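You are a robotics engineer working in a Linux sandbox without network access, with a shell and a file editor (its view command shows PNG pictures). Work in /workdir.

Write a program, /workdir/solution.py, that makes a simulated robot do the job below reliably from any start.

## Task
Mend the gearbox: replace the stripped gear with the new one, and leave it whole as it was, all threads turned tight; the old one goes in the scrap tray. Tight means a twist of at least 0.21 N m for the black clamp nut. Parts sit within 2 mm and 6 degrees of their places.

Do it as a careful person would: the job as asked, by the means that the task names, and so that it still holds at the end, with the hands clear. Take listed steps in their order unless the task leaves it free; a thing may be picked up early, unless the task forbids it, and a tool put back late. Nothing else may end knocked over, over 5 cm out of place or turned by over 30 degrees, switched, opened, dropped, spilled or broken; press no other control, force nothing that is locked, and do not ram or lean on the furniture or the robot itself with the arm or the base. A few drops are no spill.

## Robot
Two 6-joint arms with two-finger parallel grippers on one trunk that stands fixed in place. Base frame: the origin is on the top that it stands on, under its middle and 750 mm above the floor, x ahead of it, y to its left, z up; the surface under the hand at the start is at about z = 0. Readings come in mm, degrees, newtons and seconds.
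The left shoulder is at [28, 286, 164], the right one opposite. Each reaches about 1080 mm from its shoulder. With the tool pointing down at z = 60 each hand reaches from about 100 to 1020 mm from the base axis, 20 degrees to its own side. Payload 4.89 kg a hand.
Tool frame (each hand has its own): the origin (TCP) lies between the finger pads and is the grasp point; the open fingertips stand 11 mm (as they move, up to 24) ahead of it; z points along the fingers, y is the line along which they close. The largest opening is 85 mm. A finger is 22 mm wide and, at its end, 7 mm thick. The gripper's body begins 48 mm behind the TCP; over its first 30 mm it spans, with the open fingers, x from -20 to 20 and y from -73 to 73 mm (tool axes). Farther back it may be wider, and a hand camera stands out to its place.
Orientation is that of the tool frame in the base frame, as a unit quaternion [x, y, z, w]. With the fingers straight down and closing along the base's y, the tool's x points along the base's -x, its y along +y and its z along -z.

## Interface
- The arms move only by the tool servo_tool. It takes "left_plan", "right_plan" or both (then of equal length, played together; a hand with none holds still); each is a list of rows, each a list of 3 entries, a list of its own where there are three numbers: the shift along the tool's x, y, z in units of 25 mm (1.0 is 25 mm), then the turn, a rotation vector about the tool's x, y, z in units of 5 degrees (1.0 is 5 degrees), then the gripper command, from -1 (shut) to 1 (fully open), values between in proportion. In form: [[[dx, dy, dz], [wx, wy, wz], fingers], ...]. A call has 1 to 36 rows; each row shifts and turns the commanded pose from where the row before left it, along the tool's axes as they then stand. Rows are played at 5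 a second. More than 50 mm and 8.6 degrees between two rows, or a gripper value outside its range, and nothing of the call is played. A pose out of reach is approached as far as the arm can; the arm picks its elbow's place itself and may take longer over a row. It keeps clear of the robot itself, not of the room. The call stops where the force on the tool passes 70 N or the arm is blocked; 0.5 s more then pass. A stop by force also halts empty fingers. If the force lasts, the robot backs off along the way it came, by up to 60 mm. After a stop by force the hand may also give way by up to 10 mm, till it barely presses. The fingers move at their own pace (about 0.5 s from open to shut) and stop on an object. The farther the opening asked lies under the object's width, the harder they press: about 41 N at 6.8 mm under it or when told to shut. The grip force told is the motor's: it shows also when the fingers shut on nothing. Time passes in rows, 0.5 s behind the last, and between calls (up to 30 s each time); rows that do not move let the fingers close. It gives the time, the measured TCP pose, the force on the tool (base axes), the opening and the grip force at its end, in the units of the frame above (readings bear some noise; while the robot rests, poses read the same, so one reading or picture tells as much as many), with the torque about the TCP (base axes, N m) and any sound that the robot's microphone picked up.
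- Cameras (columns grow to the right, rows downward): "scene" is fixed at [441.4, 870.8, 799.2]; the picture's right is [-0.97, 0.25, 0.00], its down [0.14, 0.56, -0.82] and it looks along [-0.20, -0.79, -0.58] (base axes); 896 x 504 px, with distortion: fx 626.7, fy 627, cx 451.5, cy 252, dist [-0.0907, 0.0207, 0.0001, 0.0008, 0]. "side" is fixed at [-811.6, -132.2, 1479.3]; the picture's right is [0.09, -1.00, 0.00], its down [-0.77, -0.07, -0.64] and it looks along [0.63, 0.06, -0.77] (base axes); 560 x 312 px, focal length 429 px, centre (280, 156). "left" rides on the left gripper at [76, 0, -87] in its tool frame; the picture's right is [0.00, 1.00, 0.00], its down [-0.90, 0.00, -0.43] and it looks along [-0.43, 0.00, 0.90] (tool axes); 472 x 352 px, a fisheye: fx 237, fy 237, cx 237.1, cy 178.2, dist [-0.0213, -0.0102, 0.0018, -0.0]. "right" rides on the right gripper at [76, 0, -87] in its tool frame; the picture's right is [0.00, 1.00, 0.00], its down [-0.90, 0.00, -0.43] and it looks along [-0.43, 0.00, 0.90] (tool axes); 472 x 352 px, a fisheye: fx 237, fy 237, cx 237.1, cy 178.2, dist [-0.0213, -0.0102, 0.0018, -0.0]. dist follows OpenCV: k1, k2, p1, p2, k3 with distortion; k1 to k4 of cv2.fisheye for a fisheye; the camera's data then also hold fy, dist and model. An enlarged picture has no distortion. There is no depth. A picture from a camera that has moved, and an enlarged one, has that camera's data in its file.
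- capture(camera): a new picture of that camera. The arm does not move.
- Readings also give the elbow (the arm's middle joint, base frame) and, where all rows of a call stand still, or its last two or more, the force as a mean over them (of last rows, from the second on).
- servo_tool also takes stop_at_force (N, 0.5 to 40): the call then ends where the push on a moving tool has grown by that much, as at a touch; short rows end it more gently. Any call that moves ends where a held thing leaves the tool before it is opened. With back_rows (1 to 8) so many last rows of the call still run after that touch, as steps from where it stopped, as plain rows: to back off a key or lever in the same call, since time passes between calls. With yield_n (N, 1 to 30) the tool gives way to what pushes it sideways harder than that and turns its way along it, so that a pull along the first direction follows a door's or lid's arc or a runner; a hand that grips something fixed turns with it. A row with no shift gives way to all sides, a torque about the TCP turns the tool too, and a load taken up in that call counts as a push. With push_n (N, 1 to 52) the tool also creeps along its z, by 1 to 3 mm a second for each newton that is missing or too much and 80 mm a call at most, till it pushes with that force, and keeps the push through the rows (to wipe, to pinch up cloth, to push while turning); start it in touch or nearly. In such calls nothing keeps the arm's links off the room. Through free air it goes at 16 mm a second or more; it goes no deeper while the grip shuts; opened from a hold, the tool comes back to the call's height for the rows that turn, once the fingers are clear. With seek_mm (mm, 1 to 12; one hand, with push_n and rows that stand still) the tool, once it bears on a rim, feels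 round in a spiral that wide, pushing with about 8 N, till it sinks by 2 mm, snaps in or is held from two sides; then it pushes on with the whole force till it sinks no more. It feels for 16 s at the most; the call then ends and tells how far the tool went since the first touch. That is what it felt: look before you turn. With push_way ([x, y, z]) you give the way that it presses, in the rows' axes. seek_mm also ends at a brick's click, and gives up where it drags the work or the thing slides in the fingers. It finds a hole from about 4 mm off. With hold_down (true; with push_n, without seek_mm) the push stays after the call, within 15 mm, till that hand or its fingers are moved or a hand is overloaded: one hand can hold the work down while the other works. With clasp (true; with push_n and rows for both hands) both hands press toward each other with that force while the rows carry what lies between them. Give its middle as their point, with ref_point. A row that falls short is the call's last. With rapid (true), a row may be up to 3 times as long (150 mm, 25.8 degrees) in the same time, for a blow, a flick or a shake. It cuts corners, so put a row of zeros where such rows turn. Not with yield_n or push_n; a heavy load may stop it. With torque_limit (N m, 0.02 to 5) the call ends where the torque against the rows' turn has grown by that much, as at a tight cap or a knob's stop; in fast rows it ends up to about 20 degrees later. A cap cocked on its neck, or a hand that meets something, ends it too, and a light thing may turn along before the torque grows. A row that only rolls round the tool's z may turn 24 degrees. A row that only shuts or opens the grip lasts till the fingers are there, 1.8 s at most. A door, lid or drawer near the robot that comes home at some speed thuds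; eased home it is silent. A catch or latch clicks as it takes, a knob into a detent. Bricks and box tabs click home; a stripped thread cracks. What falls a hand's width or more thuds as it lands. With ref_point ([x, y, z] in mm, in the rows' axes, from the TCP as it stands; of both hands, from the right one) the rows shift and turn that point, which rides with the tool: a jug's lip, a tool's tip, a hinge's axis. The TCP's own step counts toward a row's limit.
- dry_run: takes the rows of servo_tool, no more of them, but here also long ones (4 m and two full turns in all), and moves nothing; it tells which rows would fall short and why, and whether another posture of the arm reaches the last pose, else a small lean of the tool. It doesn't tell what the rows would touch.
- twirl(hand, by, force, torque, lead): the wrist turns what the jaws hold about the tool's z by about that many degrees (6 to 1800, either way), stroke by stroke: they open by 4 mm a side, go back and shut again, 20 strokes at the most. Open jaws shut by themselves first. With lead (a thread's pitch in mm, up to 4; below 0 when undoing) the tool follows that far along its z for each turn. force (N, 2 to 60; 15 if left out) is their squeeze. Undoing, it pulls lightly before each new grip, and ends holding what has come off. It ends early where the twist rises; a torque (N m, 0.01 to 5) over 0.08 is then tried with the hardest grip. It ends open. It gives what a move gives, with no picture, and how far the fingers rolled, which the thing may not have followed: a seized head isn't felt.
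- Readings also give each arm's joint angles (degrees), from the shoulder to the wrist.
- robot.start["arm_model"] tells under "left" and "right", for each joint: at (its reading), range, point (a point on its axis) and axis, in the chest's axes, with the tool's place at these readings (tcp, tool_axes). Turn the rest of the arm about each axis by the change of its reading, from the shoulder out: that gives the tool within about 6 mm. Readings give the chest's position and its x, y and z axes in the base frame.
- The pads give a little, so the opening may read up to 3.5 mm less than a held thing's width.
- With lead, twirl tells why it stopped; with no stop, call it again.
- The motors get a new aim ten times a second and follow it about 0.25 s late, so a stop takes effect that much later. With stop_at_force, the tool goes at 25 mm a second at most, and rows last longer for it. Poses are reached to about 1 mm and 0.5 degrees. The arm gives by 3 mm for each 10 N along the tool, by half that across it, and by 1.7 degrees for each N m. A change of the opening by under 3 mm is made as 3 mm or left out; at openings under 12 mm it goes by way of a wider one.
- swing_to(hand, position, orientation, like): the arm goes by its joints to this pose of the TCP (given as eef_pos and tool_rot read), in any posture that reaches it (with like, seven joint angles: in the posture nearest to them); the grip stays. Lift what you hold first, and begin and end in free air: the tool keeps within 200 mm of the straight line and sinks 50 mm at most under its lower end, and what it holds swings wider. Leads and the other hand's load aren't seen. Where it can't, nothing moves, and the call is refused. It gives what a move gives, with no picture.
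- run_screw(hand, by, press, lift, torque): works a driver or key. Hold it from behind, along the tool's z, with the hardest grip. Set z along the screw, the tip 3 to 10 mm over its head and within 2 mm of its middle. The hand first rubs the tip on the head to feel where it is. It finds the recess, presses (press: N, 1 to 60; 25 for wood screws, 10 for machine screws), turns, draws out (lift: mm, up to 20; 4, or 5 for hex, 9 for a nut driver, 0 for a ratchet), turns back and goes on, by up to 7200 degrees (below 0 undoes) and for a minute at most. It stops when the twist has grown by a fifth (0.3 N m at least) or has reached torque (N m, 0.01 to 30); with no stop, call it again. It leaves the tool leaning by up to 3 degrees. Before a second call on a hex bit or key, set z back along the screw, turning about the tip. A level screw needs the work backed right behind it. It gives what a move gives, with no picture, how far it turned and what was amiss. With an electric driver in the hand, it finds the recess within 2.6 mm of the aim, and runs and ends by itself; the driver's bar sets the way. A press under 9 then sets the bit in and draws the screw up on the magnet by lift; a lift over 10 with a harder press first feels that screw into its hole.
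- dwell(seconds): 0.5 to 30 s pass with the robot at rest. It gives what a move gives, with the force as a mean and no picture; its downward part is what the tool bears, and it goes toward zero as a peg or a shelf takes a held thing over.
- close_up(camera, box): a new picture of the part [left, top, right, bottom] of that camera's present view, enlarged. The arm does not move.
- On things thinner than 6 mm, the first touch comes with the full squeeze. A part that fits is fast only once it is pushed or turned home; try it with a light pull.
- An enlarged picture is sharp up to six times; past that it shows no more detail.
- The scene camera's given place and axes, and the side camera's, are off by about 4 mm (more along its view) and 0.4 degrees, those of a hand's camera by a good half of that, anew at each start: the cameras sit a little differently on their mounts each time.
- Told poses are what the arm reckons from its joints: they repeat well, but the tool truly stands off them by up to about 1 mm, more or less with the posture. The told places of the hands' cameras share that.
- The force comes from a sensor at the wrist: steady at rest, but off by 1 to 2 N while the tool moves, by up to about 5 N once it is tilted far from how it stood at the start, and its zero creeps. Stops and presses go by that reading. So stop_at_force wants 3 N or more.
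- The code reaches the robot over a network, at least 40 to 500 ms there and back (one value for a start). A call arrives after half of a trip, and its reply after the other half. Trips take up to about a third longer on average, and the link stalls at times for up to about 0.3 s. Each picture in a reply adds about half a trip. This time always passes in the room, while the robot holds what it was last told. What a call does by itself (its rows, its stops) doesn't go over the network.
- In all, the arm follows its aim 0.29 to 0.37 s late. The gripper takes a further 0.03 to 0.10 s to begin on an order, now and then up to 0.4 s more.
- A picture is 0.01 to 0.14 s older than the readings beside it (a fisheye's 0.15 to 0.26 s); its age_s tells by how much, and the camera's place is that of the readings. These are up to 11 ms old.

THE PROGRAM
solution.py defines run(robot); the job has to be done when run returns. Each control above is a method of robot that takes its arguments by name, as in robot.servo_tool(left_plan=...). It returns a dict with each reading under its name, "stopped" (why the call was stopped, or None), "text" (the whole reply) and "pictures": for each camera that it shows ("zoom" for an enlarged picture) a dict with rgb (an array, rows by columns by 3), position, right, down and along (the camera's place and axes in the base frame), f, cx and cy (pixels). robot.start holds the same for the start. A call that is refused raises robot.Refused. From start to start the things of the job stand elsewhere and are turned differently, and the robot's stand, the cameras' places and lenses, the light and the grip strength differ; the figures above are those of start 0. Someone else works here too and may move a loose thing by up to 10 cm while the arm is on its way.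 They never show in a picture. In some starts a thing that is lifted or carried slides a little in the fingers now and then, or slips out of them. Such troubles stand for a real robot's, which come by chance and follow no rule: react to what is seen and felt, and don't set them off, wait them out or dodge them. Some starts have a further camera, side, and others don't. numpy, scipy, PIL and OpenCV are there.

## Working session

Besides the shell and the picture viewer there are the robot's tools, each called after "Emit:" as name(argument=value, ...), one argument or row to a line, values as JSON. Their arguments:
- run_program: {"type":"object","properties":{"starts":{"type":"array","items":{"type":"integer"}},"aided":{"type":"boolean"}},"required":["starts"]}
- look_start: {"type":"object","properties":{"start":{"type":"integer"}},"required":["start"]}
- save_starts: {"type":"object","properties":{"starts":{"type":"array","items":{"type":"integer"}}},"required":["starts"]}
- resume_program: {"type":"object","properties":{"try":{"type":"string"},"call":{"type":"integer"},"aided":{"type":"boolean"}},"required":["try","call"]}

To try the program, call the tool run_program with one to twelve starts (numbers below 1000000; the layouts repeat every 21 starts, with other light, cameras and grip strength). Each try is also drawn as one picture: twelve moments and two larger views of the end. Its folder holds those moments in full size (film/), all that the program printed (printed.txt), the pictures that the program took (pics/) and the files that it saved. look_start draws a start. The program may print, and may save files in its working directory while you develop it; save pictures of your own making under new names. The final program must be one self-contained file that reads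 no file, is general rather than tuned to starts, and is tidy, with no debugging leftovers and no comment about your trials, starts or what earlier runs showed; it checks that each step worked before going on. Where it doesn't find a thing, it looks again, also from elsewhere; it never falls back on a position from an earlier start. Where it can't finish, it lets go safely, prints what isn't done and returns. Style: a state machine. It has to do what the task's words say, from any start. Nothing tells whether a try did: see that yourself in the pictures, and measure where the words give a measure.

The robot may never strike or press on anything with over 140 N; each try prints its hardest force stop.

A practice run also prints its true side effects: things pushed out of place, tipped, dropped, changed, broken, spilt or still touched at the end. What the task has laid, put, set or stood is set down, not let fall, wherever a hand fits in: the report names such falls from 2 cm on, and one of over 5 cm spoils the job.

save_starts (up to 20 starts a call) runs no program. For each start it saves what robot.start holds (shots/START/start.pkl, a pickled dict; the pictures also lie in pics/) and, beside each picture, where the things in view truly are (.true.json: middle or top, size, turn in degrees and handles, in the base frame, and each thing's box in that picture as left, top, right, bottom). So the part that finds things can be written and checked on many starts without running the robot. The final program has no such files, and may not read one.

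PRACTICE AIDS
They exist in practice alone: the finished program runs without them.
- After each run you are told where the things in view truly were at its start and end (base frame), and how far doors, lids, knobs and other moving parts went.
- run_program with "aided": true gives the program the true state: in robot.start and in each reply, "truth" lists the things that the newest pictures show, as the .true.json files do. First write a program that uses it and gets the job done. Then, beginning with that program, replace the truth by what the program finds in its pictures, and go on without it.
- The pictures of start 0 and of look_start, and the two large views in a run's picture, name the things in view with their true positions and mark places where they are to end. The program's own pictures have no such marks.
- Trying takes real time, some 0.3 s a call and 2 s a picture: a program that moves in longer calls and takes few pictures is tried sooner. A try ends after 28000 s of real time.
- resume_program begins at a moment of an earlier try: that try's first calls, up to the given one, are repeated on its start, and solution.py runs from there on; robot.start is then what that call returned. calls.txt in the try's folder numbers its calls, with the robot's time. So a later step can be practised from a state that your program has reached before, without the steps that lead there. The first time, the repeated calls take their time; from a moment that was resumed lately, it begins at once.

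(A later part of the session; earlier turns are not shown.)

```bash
        floors = (0, bench.TRAY_FLOOR) if part.toothed and not inside else (part.pose[2, 3],)
        share, pose = best_of(locate(view, part.outline, raised(part.pose, floor - part.pose[2, 3]), 3 if inside else 15,
                                     part.period if part.period < 360 else 8) for floor in floors)
        if share > SURE:
            part.pose = pose
        if share <= SURE or (inside and not bench.is_seated(part)):
            raise Missing(part)

    def sight_load(self, hand):
        """Measures how a part sits in the fingers. Tells whether it could be made out."""
        part, expected = hand.load, hand.tool @ hand.hold
        view = hand.look_at(part.centre(expected), min(part.size[0] / 2 + 14, 80))
        view.screens = []
        outline = part.outline if hand.hold[2, 2] < -0.9 else np.vstack([part.outline, part.underside])
        share, pose = locate(view, outline, expected, 4, min(part.period, 10), IN_FINGERS)
        slid_share, slid_pose = best_of(locate(view, outline, expected @ shift(z=-down), 8, min(part.period, 20), ANYHOW)
                                        for down in (0, 3, 6))
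        if slid_share > share + 0.1:
            share, pose = slid_share, slid_pose
        if share > SURE:
            hand.hold = inverse(hand.tool) @ pose
        return share > SURE

    def sight_scrap_tray(self, hand, target):
        """Makes sure that the tray's floor reaches all round the place for the stripped gear."""
        view, points = hand.look(), grid(target[:3, 3], 110, 2)
        red, seen = red_area(view, points), view.sees(points)
        stray = ndimage.binary_opening(~ndimage.binary_fill_holes(red | ~seen), iterations=2)
        near = length(points - target[:3, 3]) < 42
        if stray[near].any() or not red[near].any():
            raise Missing(self.bench.scrap)


''')
s=open('src/d_things.py').read()
s=s.replace('''    def outline_at(self, pose):
        return self.outline if tilt_of(pose) < 30 else np.vstack([self.outline, self.underside])

''','')
open('src/d_things.py','w').write(s)
s=open('src/f_hand.py').read()
s=s.replace('''        return View(picture, self.mount_error, self.tool, self.opening)
''','''        view = View(picture, self.mount_error, self.tool, self.opening)
        view.screens = self.load.screens(self.tool @ self.hold) if self.load else []
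        return view
''')
s=s.replace('''    def set_fingers(self, spread):''','''    def draw_up(self, height):
        """Rises gently to a height; where something catches, eases off and wiggles. Tells whether it got there."""
        for wiggle in (2, -4, 4, -2):
            if self.aim[2, 3] > height - 1 or not self.feel(raised(self.aim, height - self.aim[2, 3]), 5, 5):
                return True
            for _ in range(5):
                if self.force[2] < -4.5:
                    self.move(raised(self.aim, -2))
            self.roll(wiggle)
        return False

    def set_fingers(self, spread):''')
open('src/f_hand.py','w').write(s)
E
cat > src/i_job.py <<'E'
# ---------------------------------------------------------------------------------------------- the job

SNUG, TIGHT, TIGHT_ENOUGH = 0.12, 0.30, 0.25
THREAD_LENGTH, MOST_TURNS = 5.8, 12
RELAY_COST, MOST_SETBACKS_IN_A_ROW, MOST_STEPS = 150.0, 10, 400


class Mender:
    """The state machine. Each state is a method that checks its own result and returns the next state."""

    def __init__(self, robot):
        self.robot, self.hands = robot, [Hand(robot, "left"), Hand(robot, "right")]
        self.bench, self.room = Bench(), Room()
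        self.planner = Planner(self.hands, self.room)
        self.eyes = Eyes(self.bench, self.room, self.planner)
        self.hand = self.hands[0]
        self.part = self.goal = self.grasp = self.target = self.taker = self.missing = None
        self.surveyed = self.tight = self.giving_up = False
        self.nut_height = 0.0
        self.setbacks = self.seating_tries = 0

    def run(self):
        state, steps_left = self.survey, MOST_STEPS
        while state and steps_left:
            try:
                state = state()
            except (Trouble, self.robot.Refused) as trouble:
                print(f"{state.__name__}: {trouble}")
                self.missing = getattr(trouble, "thing", self.missing)
                self.setbacks += 1
                state = self.recover
            steps_left -= 1
            if self.setbacks >= MOST_SETBACKS_IN_A_ROW or steps_left < 15:
                self.giving_up, steps_left = True, min(steps_left, 15)
        self.leave_off()

    # ---- getting to know the table

    def survey(self):
        """Looks over the table from high above; after a setback from other places."""
        for hand in self.hands:
            hand.move(raised(hand.aim, max(420 - hand.aim[2, 3], 0)))
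        aside = 35 * (self.setbacks % 5)
        for hand in sorted(self.hands, key=lambda hand: hand.side * hand.aim[1, 3]):
            for x, y, yaw in ((470, 200 + aside, 90), (300 + aside, 130, 0), (300 + aside, 350 + aside, 0)):
                tool = pointing_down([x, y * hand.side, 440], yaw * hand.side, 25)
                self.planner.make_way(hand, [tool])
                self.planner.travel(hand, tool)
                self.eyes.overlook(hand)
        return self.identify

    def identify(self):
        """Picks the things of the job out of the overviews and takes a closer look at them."""
        bench, eyes = self.bench, self.eyes
        scrap = red_tray(eyes.overviews, [300, 0], (380, 900))
        if scrap is None:
            raise Trouble("the scrap tray is not to be seen")
        cases, trays = eyes.guesses(bench.case), eyes.guesses(bench.spares)[:3 + 2 * self.setbacks]
        bench.scrap.pose, bench.spares.pose = scrap, trays[0]
        bench.move_case(cases[0])
        self.planner.things = bench.standing
        self.room.update(bench.standing())
        for tray in trays:
            if eyes.find(bench.new, raised(tray, bench.TRAY_FLOOR), tries=2):
                bench.spares.pose, bench.new.place = tray, "table"
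                break
        else:
            raise Trouble("the new gear is not to be seen")
        if not any(eyes.find(bench.case, guess) for guess in cases):
            raise Trouble("the gearbox is not to be seen")
        self.room.update(bench.standing())
        self.surveyed, self.setbacks = True, 0
        return self.choose

    def search(self):
        """Finds a thing again that was moved or has fallen."""
        thing, bench, eyes = self.missing, self.bench, self.eyes
        if not isinstance(thing, Part):
            found = eyes.find(thing, thing.pose)
        else:
            stood_upright = thing.place == "table" and self.setbacks < 3
            thing.place = "lost"
            aside = 170 * heading(100.0 * self.setbacks) * (self.setbacks > 4)
            found = (stood_upright and eyes.find(thing, thing.pose, 2)) or eyes.seek(thing, thing.pose[:3, 3] + aside)
            if found:
                bench.sort_in(thing)
        if not found:
            raise Trouble(f"the {thing.name} is not to be seen")
        self.missing = None
        return self.carry if self.hand.load else self.choose

    # ---- deciding

    def choose(self):
        """Picks the next part to move and where it goes."""
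        bench = self.bench
        astray = [part for part in bench.parts if part.place in ("lost", "askew")]
        if self.giving_up or not self.undone():
            return self.finish
        if astray:
            self.part, self.goal = astray[-1], "table"
            if self.part.place == "lost":
                self.missing = self.part
                return self.search
        elif bench.old.place == "scrap":
            self.part = next((part for part in bench.parts[2:] if part.place != "case"), bench.nut)
            self.goal = "case"
        else:
            self.part = bench.inside()[-1] if bench.old.place == "case" else bench.old
            self.goal = "scrap" if self.part is bench.old else "table"
        return self.approach

    def undone(self):
        bench = self.bench
        return ([f"the {bench.old.name} is not in the scrap tray"] * (bench.old.place != "scrap")
                + [f"the {part.name} is not in its place" for part in bench.parts[2:] if part.place != "case"]
                + ["the clamp nut has not been tightened"] * (not self.tight))

    def targets(self):
        """The poses in which the part may end."""
        if self.goal == "case":
            return self.bench.seats(self.part)
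        spots = [(0, 0)] + [(x, y) for x in (-20, 20) for y in (-12, 12)]
        return [self.bench.scrap.pose @ upright([x, y, self.bench.TRAY_FLOOR], yaw)
                for x, y in spots for yaw in range(0, 360, 60)]

    def stations(self, tool):
        """The poses that a hand passes to put a part down."""
        return [stood_off(tool)] * (self.goal == "case") + [hovering(tool), tool]

    def onward(self, hand, grasp):
        """The cost of bringing the part to its goal by this grasp, and the hand that has to take it up anew, if any."""
        part, planner = self.part, self.planner
        if self.goal == "table":
            return 0.0, None
        if abs(grasp.lean) > part.most_lean:
            return RELAY_COST, hand
        ends = np.array([self.stations(target @ grasp.tool) for target in self.targets()])
        cost = planner.costs(hand, ends, finger_balls(part.width + 14))
        cost = (cost + planner.effort(hand, part.pose @ grasp.tool, ends[:, -1])).min()
        return (cost, None) if cost < np.inf else (RELAY_COST, planner.other(hand))

    def plan(self, hands):
        """Chooses the hand and its grasp. Where no hand reaches both ends, the part goes by way of the table."""
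        part, planner = self.part, self.planner
        grasps = part.grasps(part.most_lean if part.place == "case" else 45)
        if not grasps:
            raise Trouble(f"the {part.name} cannot be taken as it lies")
        tools = np.array([part.pose @ grasp.tool for grasp in grasps])
        drawbacks = np.array([1.5 * abs(grasp.lean) + 180 - tilt_of(tool) + 10 * bool(part.middle) * abs(grasp.tool[0, 0])
                              for grasp, tool in zip(grasps, tools)])
        if part.place != "case":
            clutter = self.bench.clutter(part)
            drawbacks += [40 * max(3 - finger_room(tool, grasp.width, clutter), 0) for grasp, tool in zip(grasps, tools)]
        least = np.inf
        for hand in hands:
            costs = drawbacks + planner.costs(hand, [[tool, hovering(tool)] for tool in tools], finger_balls(50))
            costs += planner.effort(hand, hand.aim, tools) + 12 * (not hand.calibrated) + 4 * (hand.aim[2, 3] > 400)
            for index in np.argsort(costs):
                if costs[index] >= least:
                    break
                cost, taker = self.onward(hand, grasps[index])
                if costs[index] + cost < least:
                    least, self.hand, self.grasp, self.taker = costs[index] + cost, hand, grasps[index], taker
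        if least == np.inf:
            raise Trouble(f"no hand reaches the {part.name}")
        return part.pose @ self.grasp.tool

    # ---- taking a part

    def approach(self):
        """Hovers over the part and measures it."""
        tool = self.plan(self.hands)
        self.hand.spread = WIDE_OPEN
        self.planner.make_way(self.hand, [hovering(tool), tool])
        self.planner.travel(self.hand, hovering(tool))
        if self.part.place != "askew":
            self.eyes.sight(self.hand, self.part)
        return self.take

    def take(self):
        """Comes down around the part and shuts the fingers on it."""
        hand, part, bench = self.hand, self.part, self.bench
        tool = self.plan([hand])
        if apart(tool, hand.aim) > 6 or length(turn_of(inverse(tool) @ hand.aim)) > 8:
            self.planner.make_way(hand, [hovering(tool), tool])
            self.planner.travel(hand, hovering(tool))
        top = max(part.pose[2, 3] + part.size[2], {"case": 88, "askew": 100}.get(part.place, 0))
        way = unit(UP - tool[2, 1] * tool[:3, 1])
        clear = shift(*way * (top + 8 - part.pose[2, 3] - part.bite))
        hand.spread = self.grasp.width + 12
        hand.move(clear @ tool, 30)
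        if part.place == "table":
            self.eyes.sight(hand, part)
            tool = part.pose @ self.grasp.tool
        hand.settle(clear @ tool, (0.6, 0.6, 1.0))
        blocked = hand.feel(tool, 6, 5) and length((hand.tool - tool)[:3, 3]) > 2
        if blocked or not hand.grip(part, self.grasp.width):
            self.planner.failed.append((hand, tool))
            if part.place == "askew" or self.setbacks > 1:
                part.place = "lost"
            raise Trouble(f"the fingers did not get hold of the {part.name}")
        self.seating_tries = 0
        if part is bench.nut and apart(part.pose, bench.seats(part)[0]) < 3:
            self.target, self.tight, self.nut_height = bench.seats(part)[0], False, part.pose[2, 3] - part.seat[2]
            return self.run_down if self.goal == "case" else self.unscrew
        return self.lift

    def thread_holds(self):
        """Pulls lightly at the nut."""
        return self.hand.feel(raised(self.hand.aim, 3), 3, 1)

    def turn_nut(self, roll, **options):
        """Rolls the wrist to an angle while following the thread. Tells whether the twist stopped it."""
        start = self.hand.posture().roll[0]
        stopped = self.hand.roll(roll - start, (roll - start) / 360, **options)
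        self.nut_height -= (self.hand.posture().roll[0] - start) / 360
        return stopped

    def regrip(self, roll):
        """Lets go of the nut and takes it again with the wrist at another angle. Gives the twist read in between."""
        hand, nut = self.hand, self.bench.nut
        height = nut.seat[2] + np.clip(self.nut_height, 0, THREAD_LENGTH) + nut.grasp(0).tool[2, 3]
        point = [*hand.tool[:2, 3], height]
        hand.set_fingers(nut.width + 8)
        hand.roll(roll - hand.posture().roll[0])
        hand.settle(pointing_down(point, yaw_of(hand.aim) + 180), (0.7, 0.7, 1.2))
        idle = hand.twist
        hand.set_fingers(SHUT)
        return idle

    def unscrew(self):
        low, high = self.planner.roll_range(self.hand, self.hand.aim)
        while self.nut_height < MOST_TURNS:
            self.turn_nut(low)
            if not self.thread_holds():
                return self.lift
            self.regrip(high)
        raise Trouble("the nut does not come off")

    def lift(self):
        hand, part = self.hand, self.part
        if part.place == "table":
            hand.move(hovering(hand.aim), 25)
        elif not hand.draw_up(max(HOVER_HEIGHT, hand.aim[2, 3] + 20)):
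            raise Trouble(f"the {part.name} is stuck")
        part.place = "hand"
        return self.carry

    def carry(self):
        """Decides what becomes of the held part."""
        if self.hand.hold[2, 2] > 0:
            return self.hand_over
        if self.taker or self.giving_up or self.seating_tries >= 3:
            self.goal = "table"
        return self.aim if self.goal == "case" else self.set_down

    def hand_over(self):
        """Passes a part that is held by its foot to the other hand, which takes it by its top."""
        giver, part, planner = self.hand, self.part, self.planner
        taker, back = planner.other(giver), shift(z=-HANDOVER_GAP)
        self.eyes.sight_load(giver)
        across = bearing(inverse(giver.hold)[:3, 1])
        yaws = sorted(part.grasp_yaws, key=lambda yaw: abs(wrap(yaw - across, 180)))[:2]
        taker.spread = part.width + 12
        pose, grasp = planner.meeting(giver, [part.grasp(yaw) for yaw in yaws])
        planner.make_way(giver, [pose @ inverse(giver.hold)])
        planner.travel(giver, pose @ inverse(giver.hold))
        self.eyes.sight_load(giver)
        part.pose = giver.tool @ giver.hold
        tool = part.pose @ grasp.tool
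        planner.travel(taker, tool @ back)
        blocked = taker.feel(tool, 5, 5) and length((taker.tool - tool)[:3, 3]) > 4
        if blocked or not taker.grip(part, grasp.width):
            taker.move(tool @ back, 15)
            raise Trouble(f"the {taker.name} hand did not get hold of the {part.name}")
        self.hand = taker
        giver.let_go()
        giver.move(giver.aim @ back, 15)
        return self.carry

    # ---- putting a part down

    def pick_target(self, targets, costs=0.0):
        """Of poses for the held part, the one that the hand gets to best."""
        hand = self.hand
        ends = np.array([self.stations(target @ inverse(hand.hold)) for target in targets])
        costs = costs + self.planner.costs(hand, ends, finger_balls(self.part.width + 14))
        costs += self.planner.effort(hand, hand.aim, ends[:, -1])
        if costs.min() == np.inf:
            self.goal = "table"
            raise Trouble(f"the {hand.name} hand reaches no place for the {self.part.name}")
        self.planner.make_way(hand, ends[costs.argmin()])
        return targets[costs.argmin()]

    def parking_place(self):
        """A pose for the held part on bare table, well clear of all else."""
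        hand, part = self.hand, self.part
        here = hand.aim @ hand.hold
        spots = self.room.floor[::2, ::2].reshape(-1, 3)
        spots = spots[(self.room.bare_radius(spots) > 40) & (length(spots - here[:3, 3]) < 600) & (spots[:, 0] > 70)]
        yaws = yaw_of(here) + np.arange(0, 360, 30 if part is self.bench.cover else 90)
        poses = np.array([upright(spot, yaw) for spot in spots for yaw in yaws]).reshape(-1, 4, 4)
        footprint = riding(poses, np.vstack([part.balls(), [0, 0, 10, 38]]))
        room = np.min([self.room.bare_radius(footprint[..., :3])]
                      + [thing.level_distance(footprint[..., :3]) for thing in self.bench.standing()], 0)
        room = (room - footprint[..., 3]).min(1)
        costs = length(poses[:, :2, 3] - here[:2, 3]) / 15 + 0.7 * np.maximum(45 - room, 0) + 1e6 * (room < 10)
        if self.taker:
            distance = length((poses[:, :3, 3] - shoulder_of(self.taker.side))[:, :2])
            costs += 1e6 * ((distance < 270) | (distance > 850))
        best = [index for index in np.argsort(costs)[:500] if costs[index] < 1e6]
        if not best:
            raise Trouble(f"there is no free place for the {part.name}")
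        poses, costs = poses[best], costs[best]
        if self.taker:
            tools = [[pointing_down(pose[:3, 3] + height * UP) for height in (35, HOVER_HEIGHT)] for pose in poses]
            costs += np.minimum(self.planner.costs(self.taker, tools, finger_balls(50)), RELAY_COST)
        return self.pick_target(poses, costs)

    def set_down(self):
        """Lowers the held part onto the table or into the scrap tray until it stands."""
        hand, part, bench = self.hand, self.part, self.bench
        if self.goal == "scrap":
            targets = self.targets()
            self.target = self.pick_target(targets, np.array([0.5 * apart(t, bench.scrap.pose) for t in targets]))
        else:
            self.target = self.parking_place()
        self.planner.travel(hand, hovering(self.target @ inverse(hand.hold)))
        self.eyes.sight_load(hand)
        if self.goal == "scrap":
            self.eyes.sight_scrap_tray(hand, self.target)
        tool = self.target @ inverse(hand.hold)
        hand.move(raised(tool, 40), 25)
        if not hand.feel(raised(tool, 10), 4, 5):
            hand.feel(raised(tool, -5), 4)
        if self.height() > 7:
            self.planner.failed += [(hand, tool)] * 2
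            raise Trouble(f"the {part.name} met something on its way down")
        return self.release

    def release(self):
        """Lets go, draws back and sees that the part stands where it should."""
        hand, part = self.hand, self.part
        hand.let_go()
        part.pose, part.place = self.target, self.goal
        hand.move(hovering(hand.aim), 30)
        hand.set_fingers(WIDE_OPEN)
        if tilt_of(hand.aim) < 160 or not hand.calibrated:
            self.missing, self.setbacks = part, 0
            return self.search
        self.eyes.sight(hand, part)
        self.setbacks = 0
        return self.choose

    # ---- building up

    def aim(self):
        """Measures the gearbox and the held part, and brings the part over its seat."""
        hand = self.hand
        target = self.pick_target(self.targets())
        self.planner.travel(hand, stood_off(target @ inverse(hand.hold)))
        self.eyes.sight_case(hand)
        self.eyes.sight_load(hand)
        self.target = min(self.targets(), key=lambda seat: abs(wrap(yaw_of(seat) - yaw_of(target))))
        hand.move(hovering(self.target @ inverse(hand.hold)), 30)
        return self.seat

    def height(self):
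        """How far the held part is above its target."""
        return (self.hand.tool @ self.hand.hold)[2, 3] - self.target[2, 3]

    def sink(self):
        """Lowers the held part as far as it goes; where it catches on a shaft's edge, a firmer push follows."""
        hand = self.hand
        for _ in range(3):
            if not hand.feel(raised(hand.aim, -self.height() - 9), 5):
                raise Trouble(f"nothing was felt under the {self.part.name}")
            caught = self.height()
            if caught < 9:
                return
            hand.feel(raised(hand.aim, -5), 9, 1)
            if self.height() > caught - 1:
                return

    def seat(self):
        """Lowers the part onto its shaft, feeling for the hole and turning teeth into mesh where need be."""
        hand, part, bench = self.hand, self.part, self.bench
        self.seating_tries += 1
        entry = {bench.new: 87, bench.output: 90, bench.cover: 98, bench.nut: 87}[part] - part.seat[2]
        above = raised(self.target @ inverse(hand.hold), entry + 5)
        hand.feel(above, 6, 5)
        hand.settle(above)
        self.sink()
        if part is bench.nut:
            return self.catch_thread
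        if self.height() > 13:
            hand.press([hand.aim] * 3, 6, seek_mm=3)
            self.sink()
        for angle in (1, -2, 3, -4) if part is bench.cover else (4, -8, 12):
            if 4 < self.height() < 13:
                held = hand.aim @ hand.hold
                turns = np.linspace(0, angle, abs(angle) + 1)[1:]
                hand.press([held @ turn(z=by) @ inverse(hand.hold) for by in turns], 4)
        if 1.2 < self.height() <= 4:
            hand.press([hand.aim] * 2, 6)
        if self.height() > 4:
            raise Trouble(f"the {part.name} did not go home")
        return self.release

    def catch_thread(self):
        hand, nut = self.hand, self.part
        if not self.thread_holds():
            hand.feel(raised(hand.aim, -8), 4)
            hand.press([hand.aim] * 3, 8, seek_mm=4)
            if not self.thread_holds():
                raise Trouble("the nut did not catch its thread")
        hand.follow([raised(hand.aim, -1)])
        nut.pose, nut.place, self.nut_height = self.target, "case", THREAD_LENGTH
        return self.run_down

    def run_down(self):
        """Screws the nut down stroke by stroke until it feels snug."""
        low, high = self.planner.roll_range(self.hand, self.hand.aim)
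        while self.nut_height > THREAD_LENGTH - MOST_TURNS:
            if self.turn_nut(high, torque_limit=SNUG):
                return self.tighten
            self.regrip(low)
        raise Trouble("the nut does not run down")

    def tighten(self):
        """Turns on in small steps until the wrist reads a twist well over the one asked for."""
        hand, twists = self.hand, []
        low, high = self.planner.roll_range(hand, hand.aim)
        idle = self.regrip(max(min(hand.posture().roll[0], high - 70), low))
        while len(twists) < 17:
            hand.roll(4)
            twists.append(hand.twist - idle)
            if (len(twists) > 1 and min(twists[-2:]) > TIGHT) or (len(twists) > 9 and np.median(twists[-5:]) > TIGHT_ENOUGH):
                self.tight = True
                return self.release
            if len(twists) > 5 and np.median(twists[-3:]) < 0.7 * SNUG:
                return self.run_down
        raise Trouble("the nut does not get tight")

    # ---- setbacks and ending

    def recover(self):
        """Gets the hand clear after a setback and takes up the work as the bench now stands."""
        hand = self.hand
        if self.setbacks > 1:
            self.planner.failed.append((hand, hand.aim))
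        if hand.load and hand.load.place != "hand":
            hand.let_go()
        if not hand.draw_up(HOVER_HEIGHT) and hand.load:
            hand.load.pose, hand.load.place = hand.tool @ hand.hold, "lost"
            return self.recover
        if not hand.load:
            hand.set_fingers(WIDE_OPEN)
        if not self.giving_up and (self.missing or not self.surveyed):
            return self.search if self.surveyed else self.survey
        return self.carry if hand.load else self.choose

    def finish(self):
        """Takes the hands up and out of the way."""
        for hand in self.hands:
            if hand.aim[2, 3] < 400:
                rests = self.planner.rests(hand)
                rest = rests[self.planner.failures(hand, rests).argmin()]
                self.planner.make_way(hand, [rest])
                self.planner.travel(hand, rest)

    def leave_off(self):
        """Puts down what a hand may still hold, and tells how the job stands."""
        for hand in self.hands:
            if hand.load:
                hand.feel(raised(hand.aim, -hand.aim[2, 3]), 4, 5)
                hand.let_go()
                hand.draw_up(HOVER_HEIGHT)
        print("Not done: " + "; ".join(self.undone()) + "." if self.undone() else "The gearbox is mended.")


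def run(robot):
    Mender(robot).run()
E
python3 - <<'E'
s=open('/workdir/src/d_things.py').read()
a=s.index("    def place_of"); b=s.index("    def seats(")
s=s[:a]+'''    def sort_in(self, part):
        """Works out the place of a part that was found again, and levels its pose where it stands flat."""
        x, y, z = part.pose[:3, 3]
        if self.is_seated(part):
            part.place, z = "case", part.seat[2]
        elif tilt_of(part.pose) * part.size[0] < 150 and z < self.TRAY_FLOOR + 2:
            in_scrap = part is self.old and self.scrap.level_distance([x, y, z]) < -10
            part.place, z = "scrap" if in_scrap else "table", self.TRAY_FLOOR * (z > self.TRAY_FLOOR / 2)
        else:
            part.place = "askew"
            return
        part.pose = upright([x, y, z], yaw_of(part.pose))

'''+s[b:]
s=s.replace('and "lost", "fallen" or "askew" when not','and "lost" or "askew" when not').replace('("hand", "lost", "fallen")','("hand", "lost")')
s=s.replace("    foot_width: float = 0.0\n","    foot_width: float = 0.0\n    most_lean: int = 15\n").replace("foot_width=15, seat_yaws","foot_width=15, most_lean=0, seat_yaws")
open('/workdir/src/d_things.py','w').write(s)
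s=open('/workdir/src/f_hand.py').read()
s=s.replace('"fallen", None','"lost", None')
open('/workdir/src/f_hand.py','w').write(s)
s=open('/workdir/debug.py').read()
s=s.replace("'survey identify approach take unscrew lift set_down release aim seat tighten run_down recover finish give_up search check inspect scrap park'","'survey identify approach take unscrew lift hand_over set_down release aim seat catch_thread tighten run_down recover finish search'")
s=s.replace("    log('      loc v%s","    if not _T.get('quiet'): log('      loc v%s")
s=s.replace("def _enter(n):","""def _quiet(*a): _T['quiet']=True
def _sightings(r,s,p,*a): _T['quiet']=False; log('  sightings',p.name,'v%d'%_T['pic'],*['| %.2f %s %s'%(x,_ps(q),_err(p,q)) for x,q in r[:2]])
_wrap(Eyes,'sightings',_sightings,_quiet)
_wrap(Bench,'sort_in',lambda r,b,p:log('  sort_in',p.name,p.place,_ps(p.pose),_err(p)))
_wrap(Mender,'plan',lambda r,m,h:log('  plan',m.hand.name,'lean',m.grasp.lean,'w',m.grasp.width,_ps(r),'taker',m.taker and m.taker.name))
def _enter(n):""")
open('/workdir/debug.py','w').write(s)
s=open('/workdir/mock.py').read()
s=s.replace("        if k.startswith('sight') or k.startswith('confirm'): setattr(E,k,lambda *a,**k:True)\n","        if k.startswith('sight') or k.startswith('confirm'): setattr(E,k,lambda *a,**k:True)\n    E.sight=lambda h,p:h.calibrated or cal(h,p)\n").replace("    t=time.time(); m.run()","    m.leave_off=lambda:None\n    t=time.time(); m.run()").replace("T['gearbox case']['centre'][:2],r.mins","m.room.back,*r.mins.values()")
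open('/workdir/mock.py','w').write(s)
E
(python3 mock.py 0 1 2 3 4 5 6 7 8 9 10 > /tmp/a.txt 2>&1 & python3 mock.py 12 17 11 13 14 15 16 18 19 20 > /tmp/b.txt 2>&1; wait); cat /tmp/a.txt /tmp/b.txt | cut -c1-230
```

```text
0 OK t454 n223 cpu21 -190.0 29 51 145 33 15 cla:r>(290,20) cov:r>(290,-120) out:r>(250,100) str:l>s new:r>c out:r>c cov:l>c cla:l>c
1 OK t420 n175 cpu30 -190.0 27 54 122 72 15 cla:r>(390,-240) cov:r>(250,-100) out:r>(390,-320) str:l>s new:r>c out:r>c cov:r>c cla:r>c
2 OK t402 n175 cpu22 -190.0 21 72 119 73 15 cla:r>(290,-140) cov:r>(390,-320) out:r>(330,-200) str:l>s new:r>c out:r>c cov:r>c cla:r>c
3 OK t448 n228 cpu19 -190.0 20 62 146 48 15 cla:l>(270,-220) cov:l>(270,-20) out:l>(390,240) str:l>s new:r>c out:l>c cov:l>c cla:l>c
4 OK t431 n210 cpu17 -190.0 31 51 160 46 15 cla:l>(190,-160) cov:l>(470,280) out:l>(290,-100) str:l>s new:r>c out:r>c cov:l>c cla:l>c
5 OK t397 n175 cpu24 -190.0 32 49 163 32 15 cla:l>(390,200) cov:l>(510,220) out:l>(230,-200) str:l>s new:r>c out:l>c cov:l>c cla:l>c
6 OK t475 n234 cpu24 -190.0 36 56 111 37 15 cla:r>(270,400) cov:r>(390,360) out:r>(250,-100) str:l>s new:r>c out:r>c cov:l>c cla:r>c
7 OK t416 n195 cpu23 -190.0 53 41 144 60 15 cla:l>(270,-20) cov:l>(390,240) out:l>(190,20) str:l>s new:r15>c out:l>c cov:l>c cla:l>c
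8 OK t427 n192 cpu27 -190.0 42 40 149 60 15 cla:l>(210,0) cov:l>(450,220) out:l>(290,60) str:l>s new:r15>c out:l>c cov:l>c cla:l>c
9 OK t442 n224 cpu21 -190.0 37 38 161 37 15 cla:r>(290,-100) cov:r>(270,380) out:r>(270,0) str:l>s new:r>c out:r>c cov:r>c cla:r>c
10 OK t629 n373 cpu52 -190.0 11 30 100 84 15 cla:l>(430,0) cov:l>(530,60) out:l>(250,-160) str:l>(370,-40) str:r15>s new:l>c out:l>c cov:l>c cla:l>c
12 OK t564 n321 cpu22 -348.0 70 10 76 33 7 cla:r>(230,280) cov:r15>(250,120) out:r15>(250,-80) str:r>(270,220) str:l>s new:r15>c out:r15>c cov:r15>c cla:r>c
17 OK t418 n186 cpu21 -98.0 24 299 160 155 15 cla:l>(510,20) cov:l>(430,40) out:l>(570,80) str:l15>s new:r>(550,-80) new:l>c out:l>c cov:l>c cla:l>c
11 OK t548 n319 cpu29 -190.0 25 27 151 56 22 cla:l>(190,-20) cov:l>(390,220) out:l>(250,-220) str:l>s new:r>(230,40) new:l>c out:l>c cov:l>c cla:l>c
set_down: the right arm found no free way
set_down: the right arm found no free way
set_down: the right arm found no free way
set_down: the right arm found no free way
set_down: the right arm found no free way
set_down: the right arm found no free way
set_down: the right arm found no free way
set_down: the right arm found no free way
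set_down: the right arm found no free way
set_down: the right arm found no free way
13 FAIL t304 n136 cpu64 -190.0 34 32 171 88 15 cla:l>(430,-20) cov:l>(350,-20) out:l>(530,0) str:l>(210,40) str:r>(190,100)
14 OK t442 n217 cpu20 -190.0 40 65 130 36 15 cla:r>(330,-100) cov:r>(370,-240) out:r>(270,140) str:l>s new:r>c out:r>c cov:r>c cla:r>c
15 OK t456 n217 cpu21 -190.0 14 55 154 19 15 cla:r>(390,-220) cov:l>(550,-260) out:l>(230,60) str:l>s new:r>c out:l>c cov:l>c cla:r>c
16 OK t423 n179 cpu21 -190.0 30 48 96 70 15 cla:r>(290,-120) cov:r>(290,200) out:r>(370,380) str:l>s new:r>c out:l>c cov:r>c cla:r>c
18 OK t446 n220 cpu21 -190.0 49 41 158 67 15 cla:r>(310,-120) cov:r>(430,-260) out:r>(310,-20) str:l>s new:r>c out:r>c cov:r>c cla:r>c
19 OK t392 n176 cpu21 -190.0 41 52 148 49 15 cla:r>(290,-120) cov:r>(250,400) out:r>(370,-180) str:l>s new:r>c out:r>c cov:r>c cla:r>c
20 OK t451 n199 cpu30 -190.0 37 71 115 42 15 cla:r>(370,-240) cov:r>(390,-340) out:r>(130,-40) str:l>s new:r>c out:r>c cov:r>c cla:r>c
```

```bash
cd /workdir && ls && wc -l src/*.py && cat build.sh
```

```text
__pycache__
build.sh
dbg.pkl
debug.py
dev.py
e1.py
e2.py
e3.py
e4.py
e5.py
e6.py
e7.py
e8.py
fit0.py
fit1.py
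idx.py
inject.py
kin0.py
lib0.py
mock.py
mont.py
mount2.pkl
overviews
pics
room_show.py
runs
shots
solution.py
src
src_v1
st.sh
start0
sv.py
sv2.py
t1.py
t10.py
t11.py
t12.py
t13.py
t14.py
t15.py
t16.py
t17.py
t18.py
t19.py
t2.py
t20.py
t3.py
t3b.py
t4.py
t5.py
t6.py
t7.py
t8.py
t9.py
tq.py
truth.py
v
x1.py
x2.py
x3.py
x4.py
   86 src/a_geometry.py
   82 src/b_view.py
  253 src/c_edges.py
  257 src/d_things.py
   70 src/e_arm.py
  187 src/f_hand.py
  172 src/g_plan.py
  278 src/h_eyes.py
  484 src/i_job.py
 1869 total
#!/bin/bash
cd /workdir; if [ "$1" = final ]; then cat src/*.py > solution.py; else cat src/*.py debug.py > solution.py; fi; python3 -m py_compile solution.py && wc -l solution.py
```

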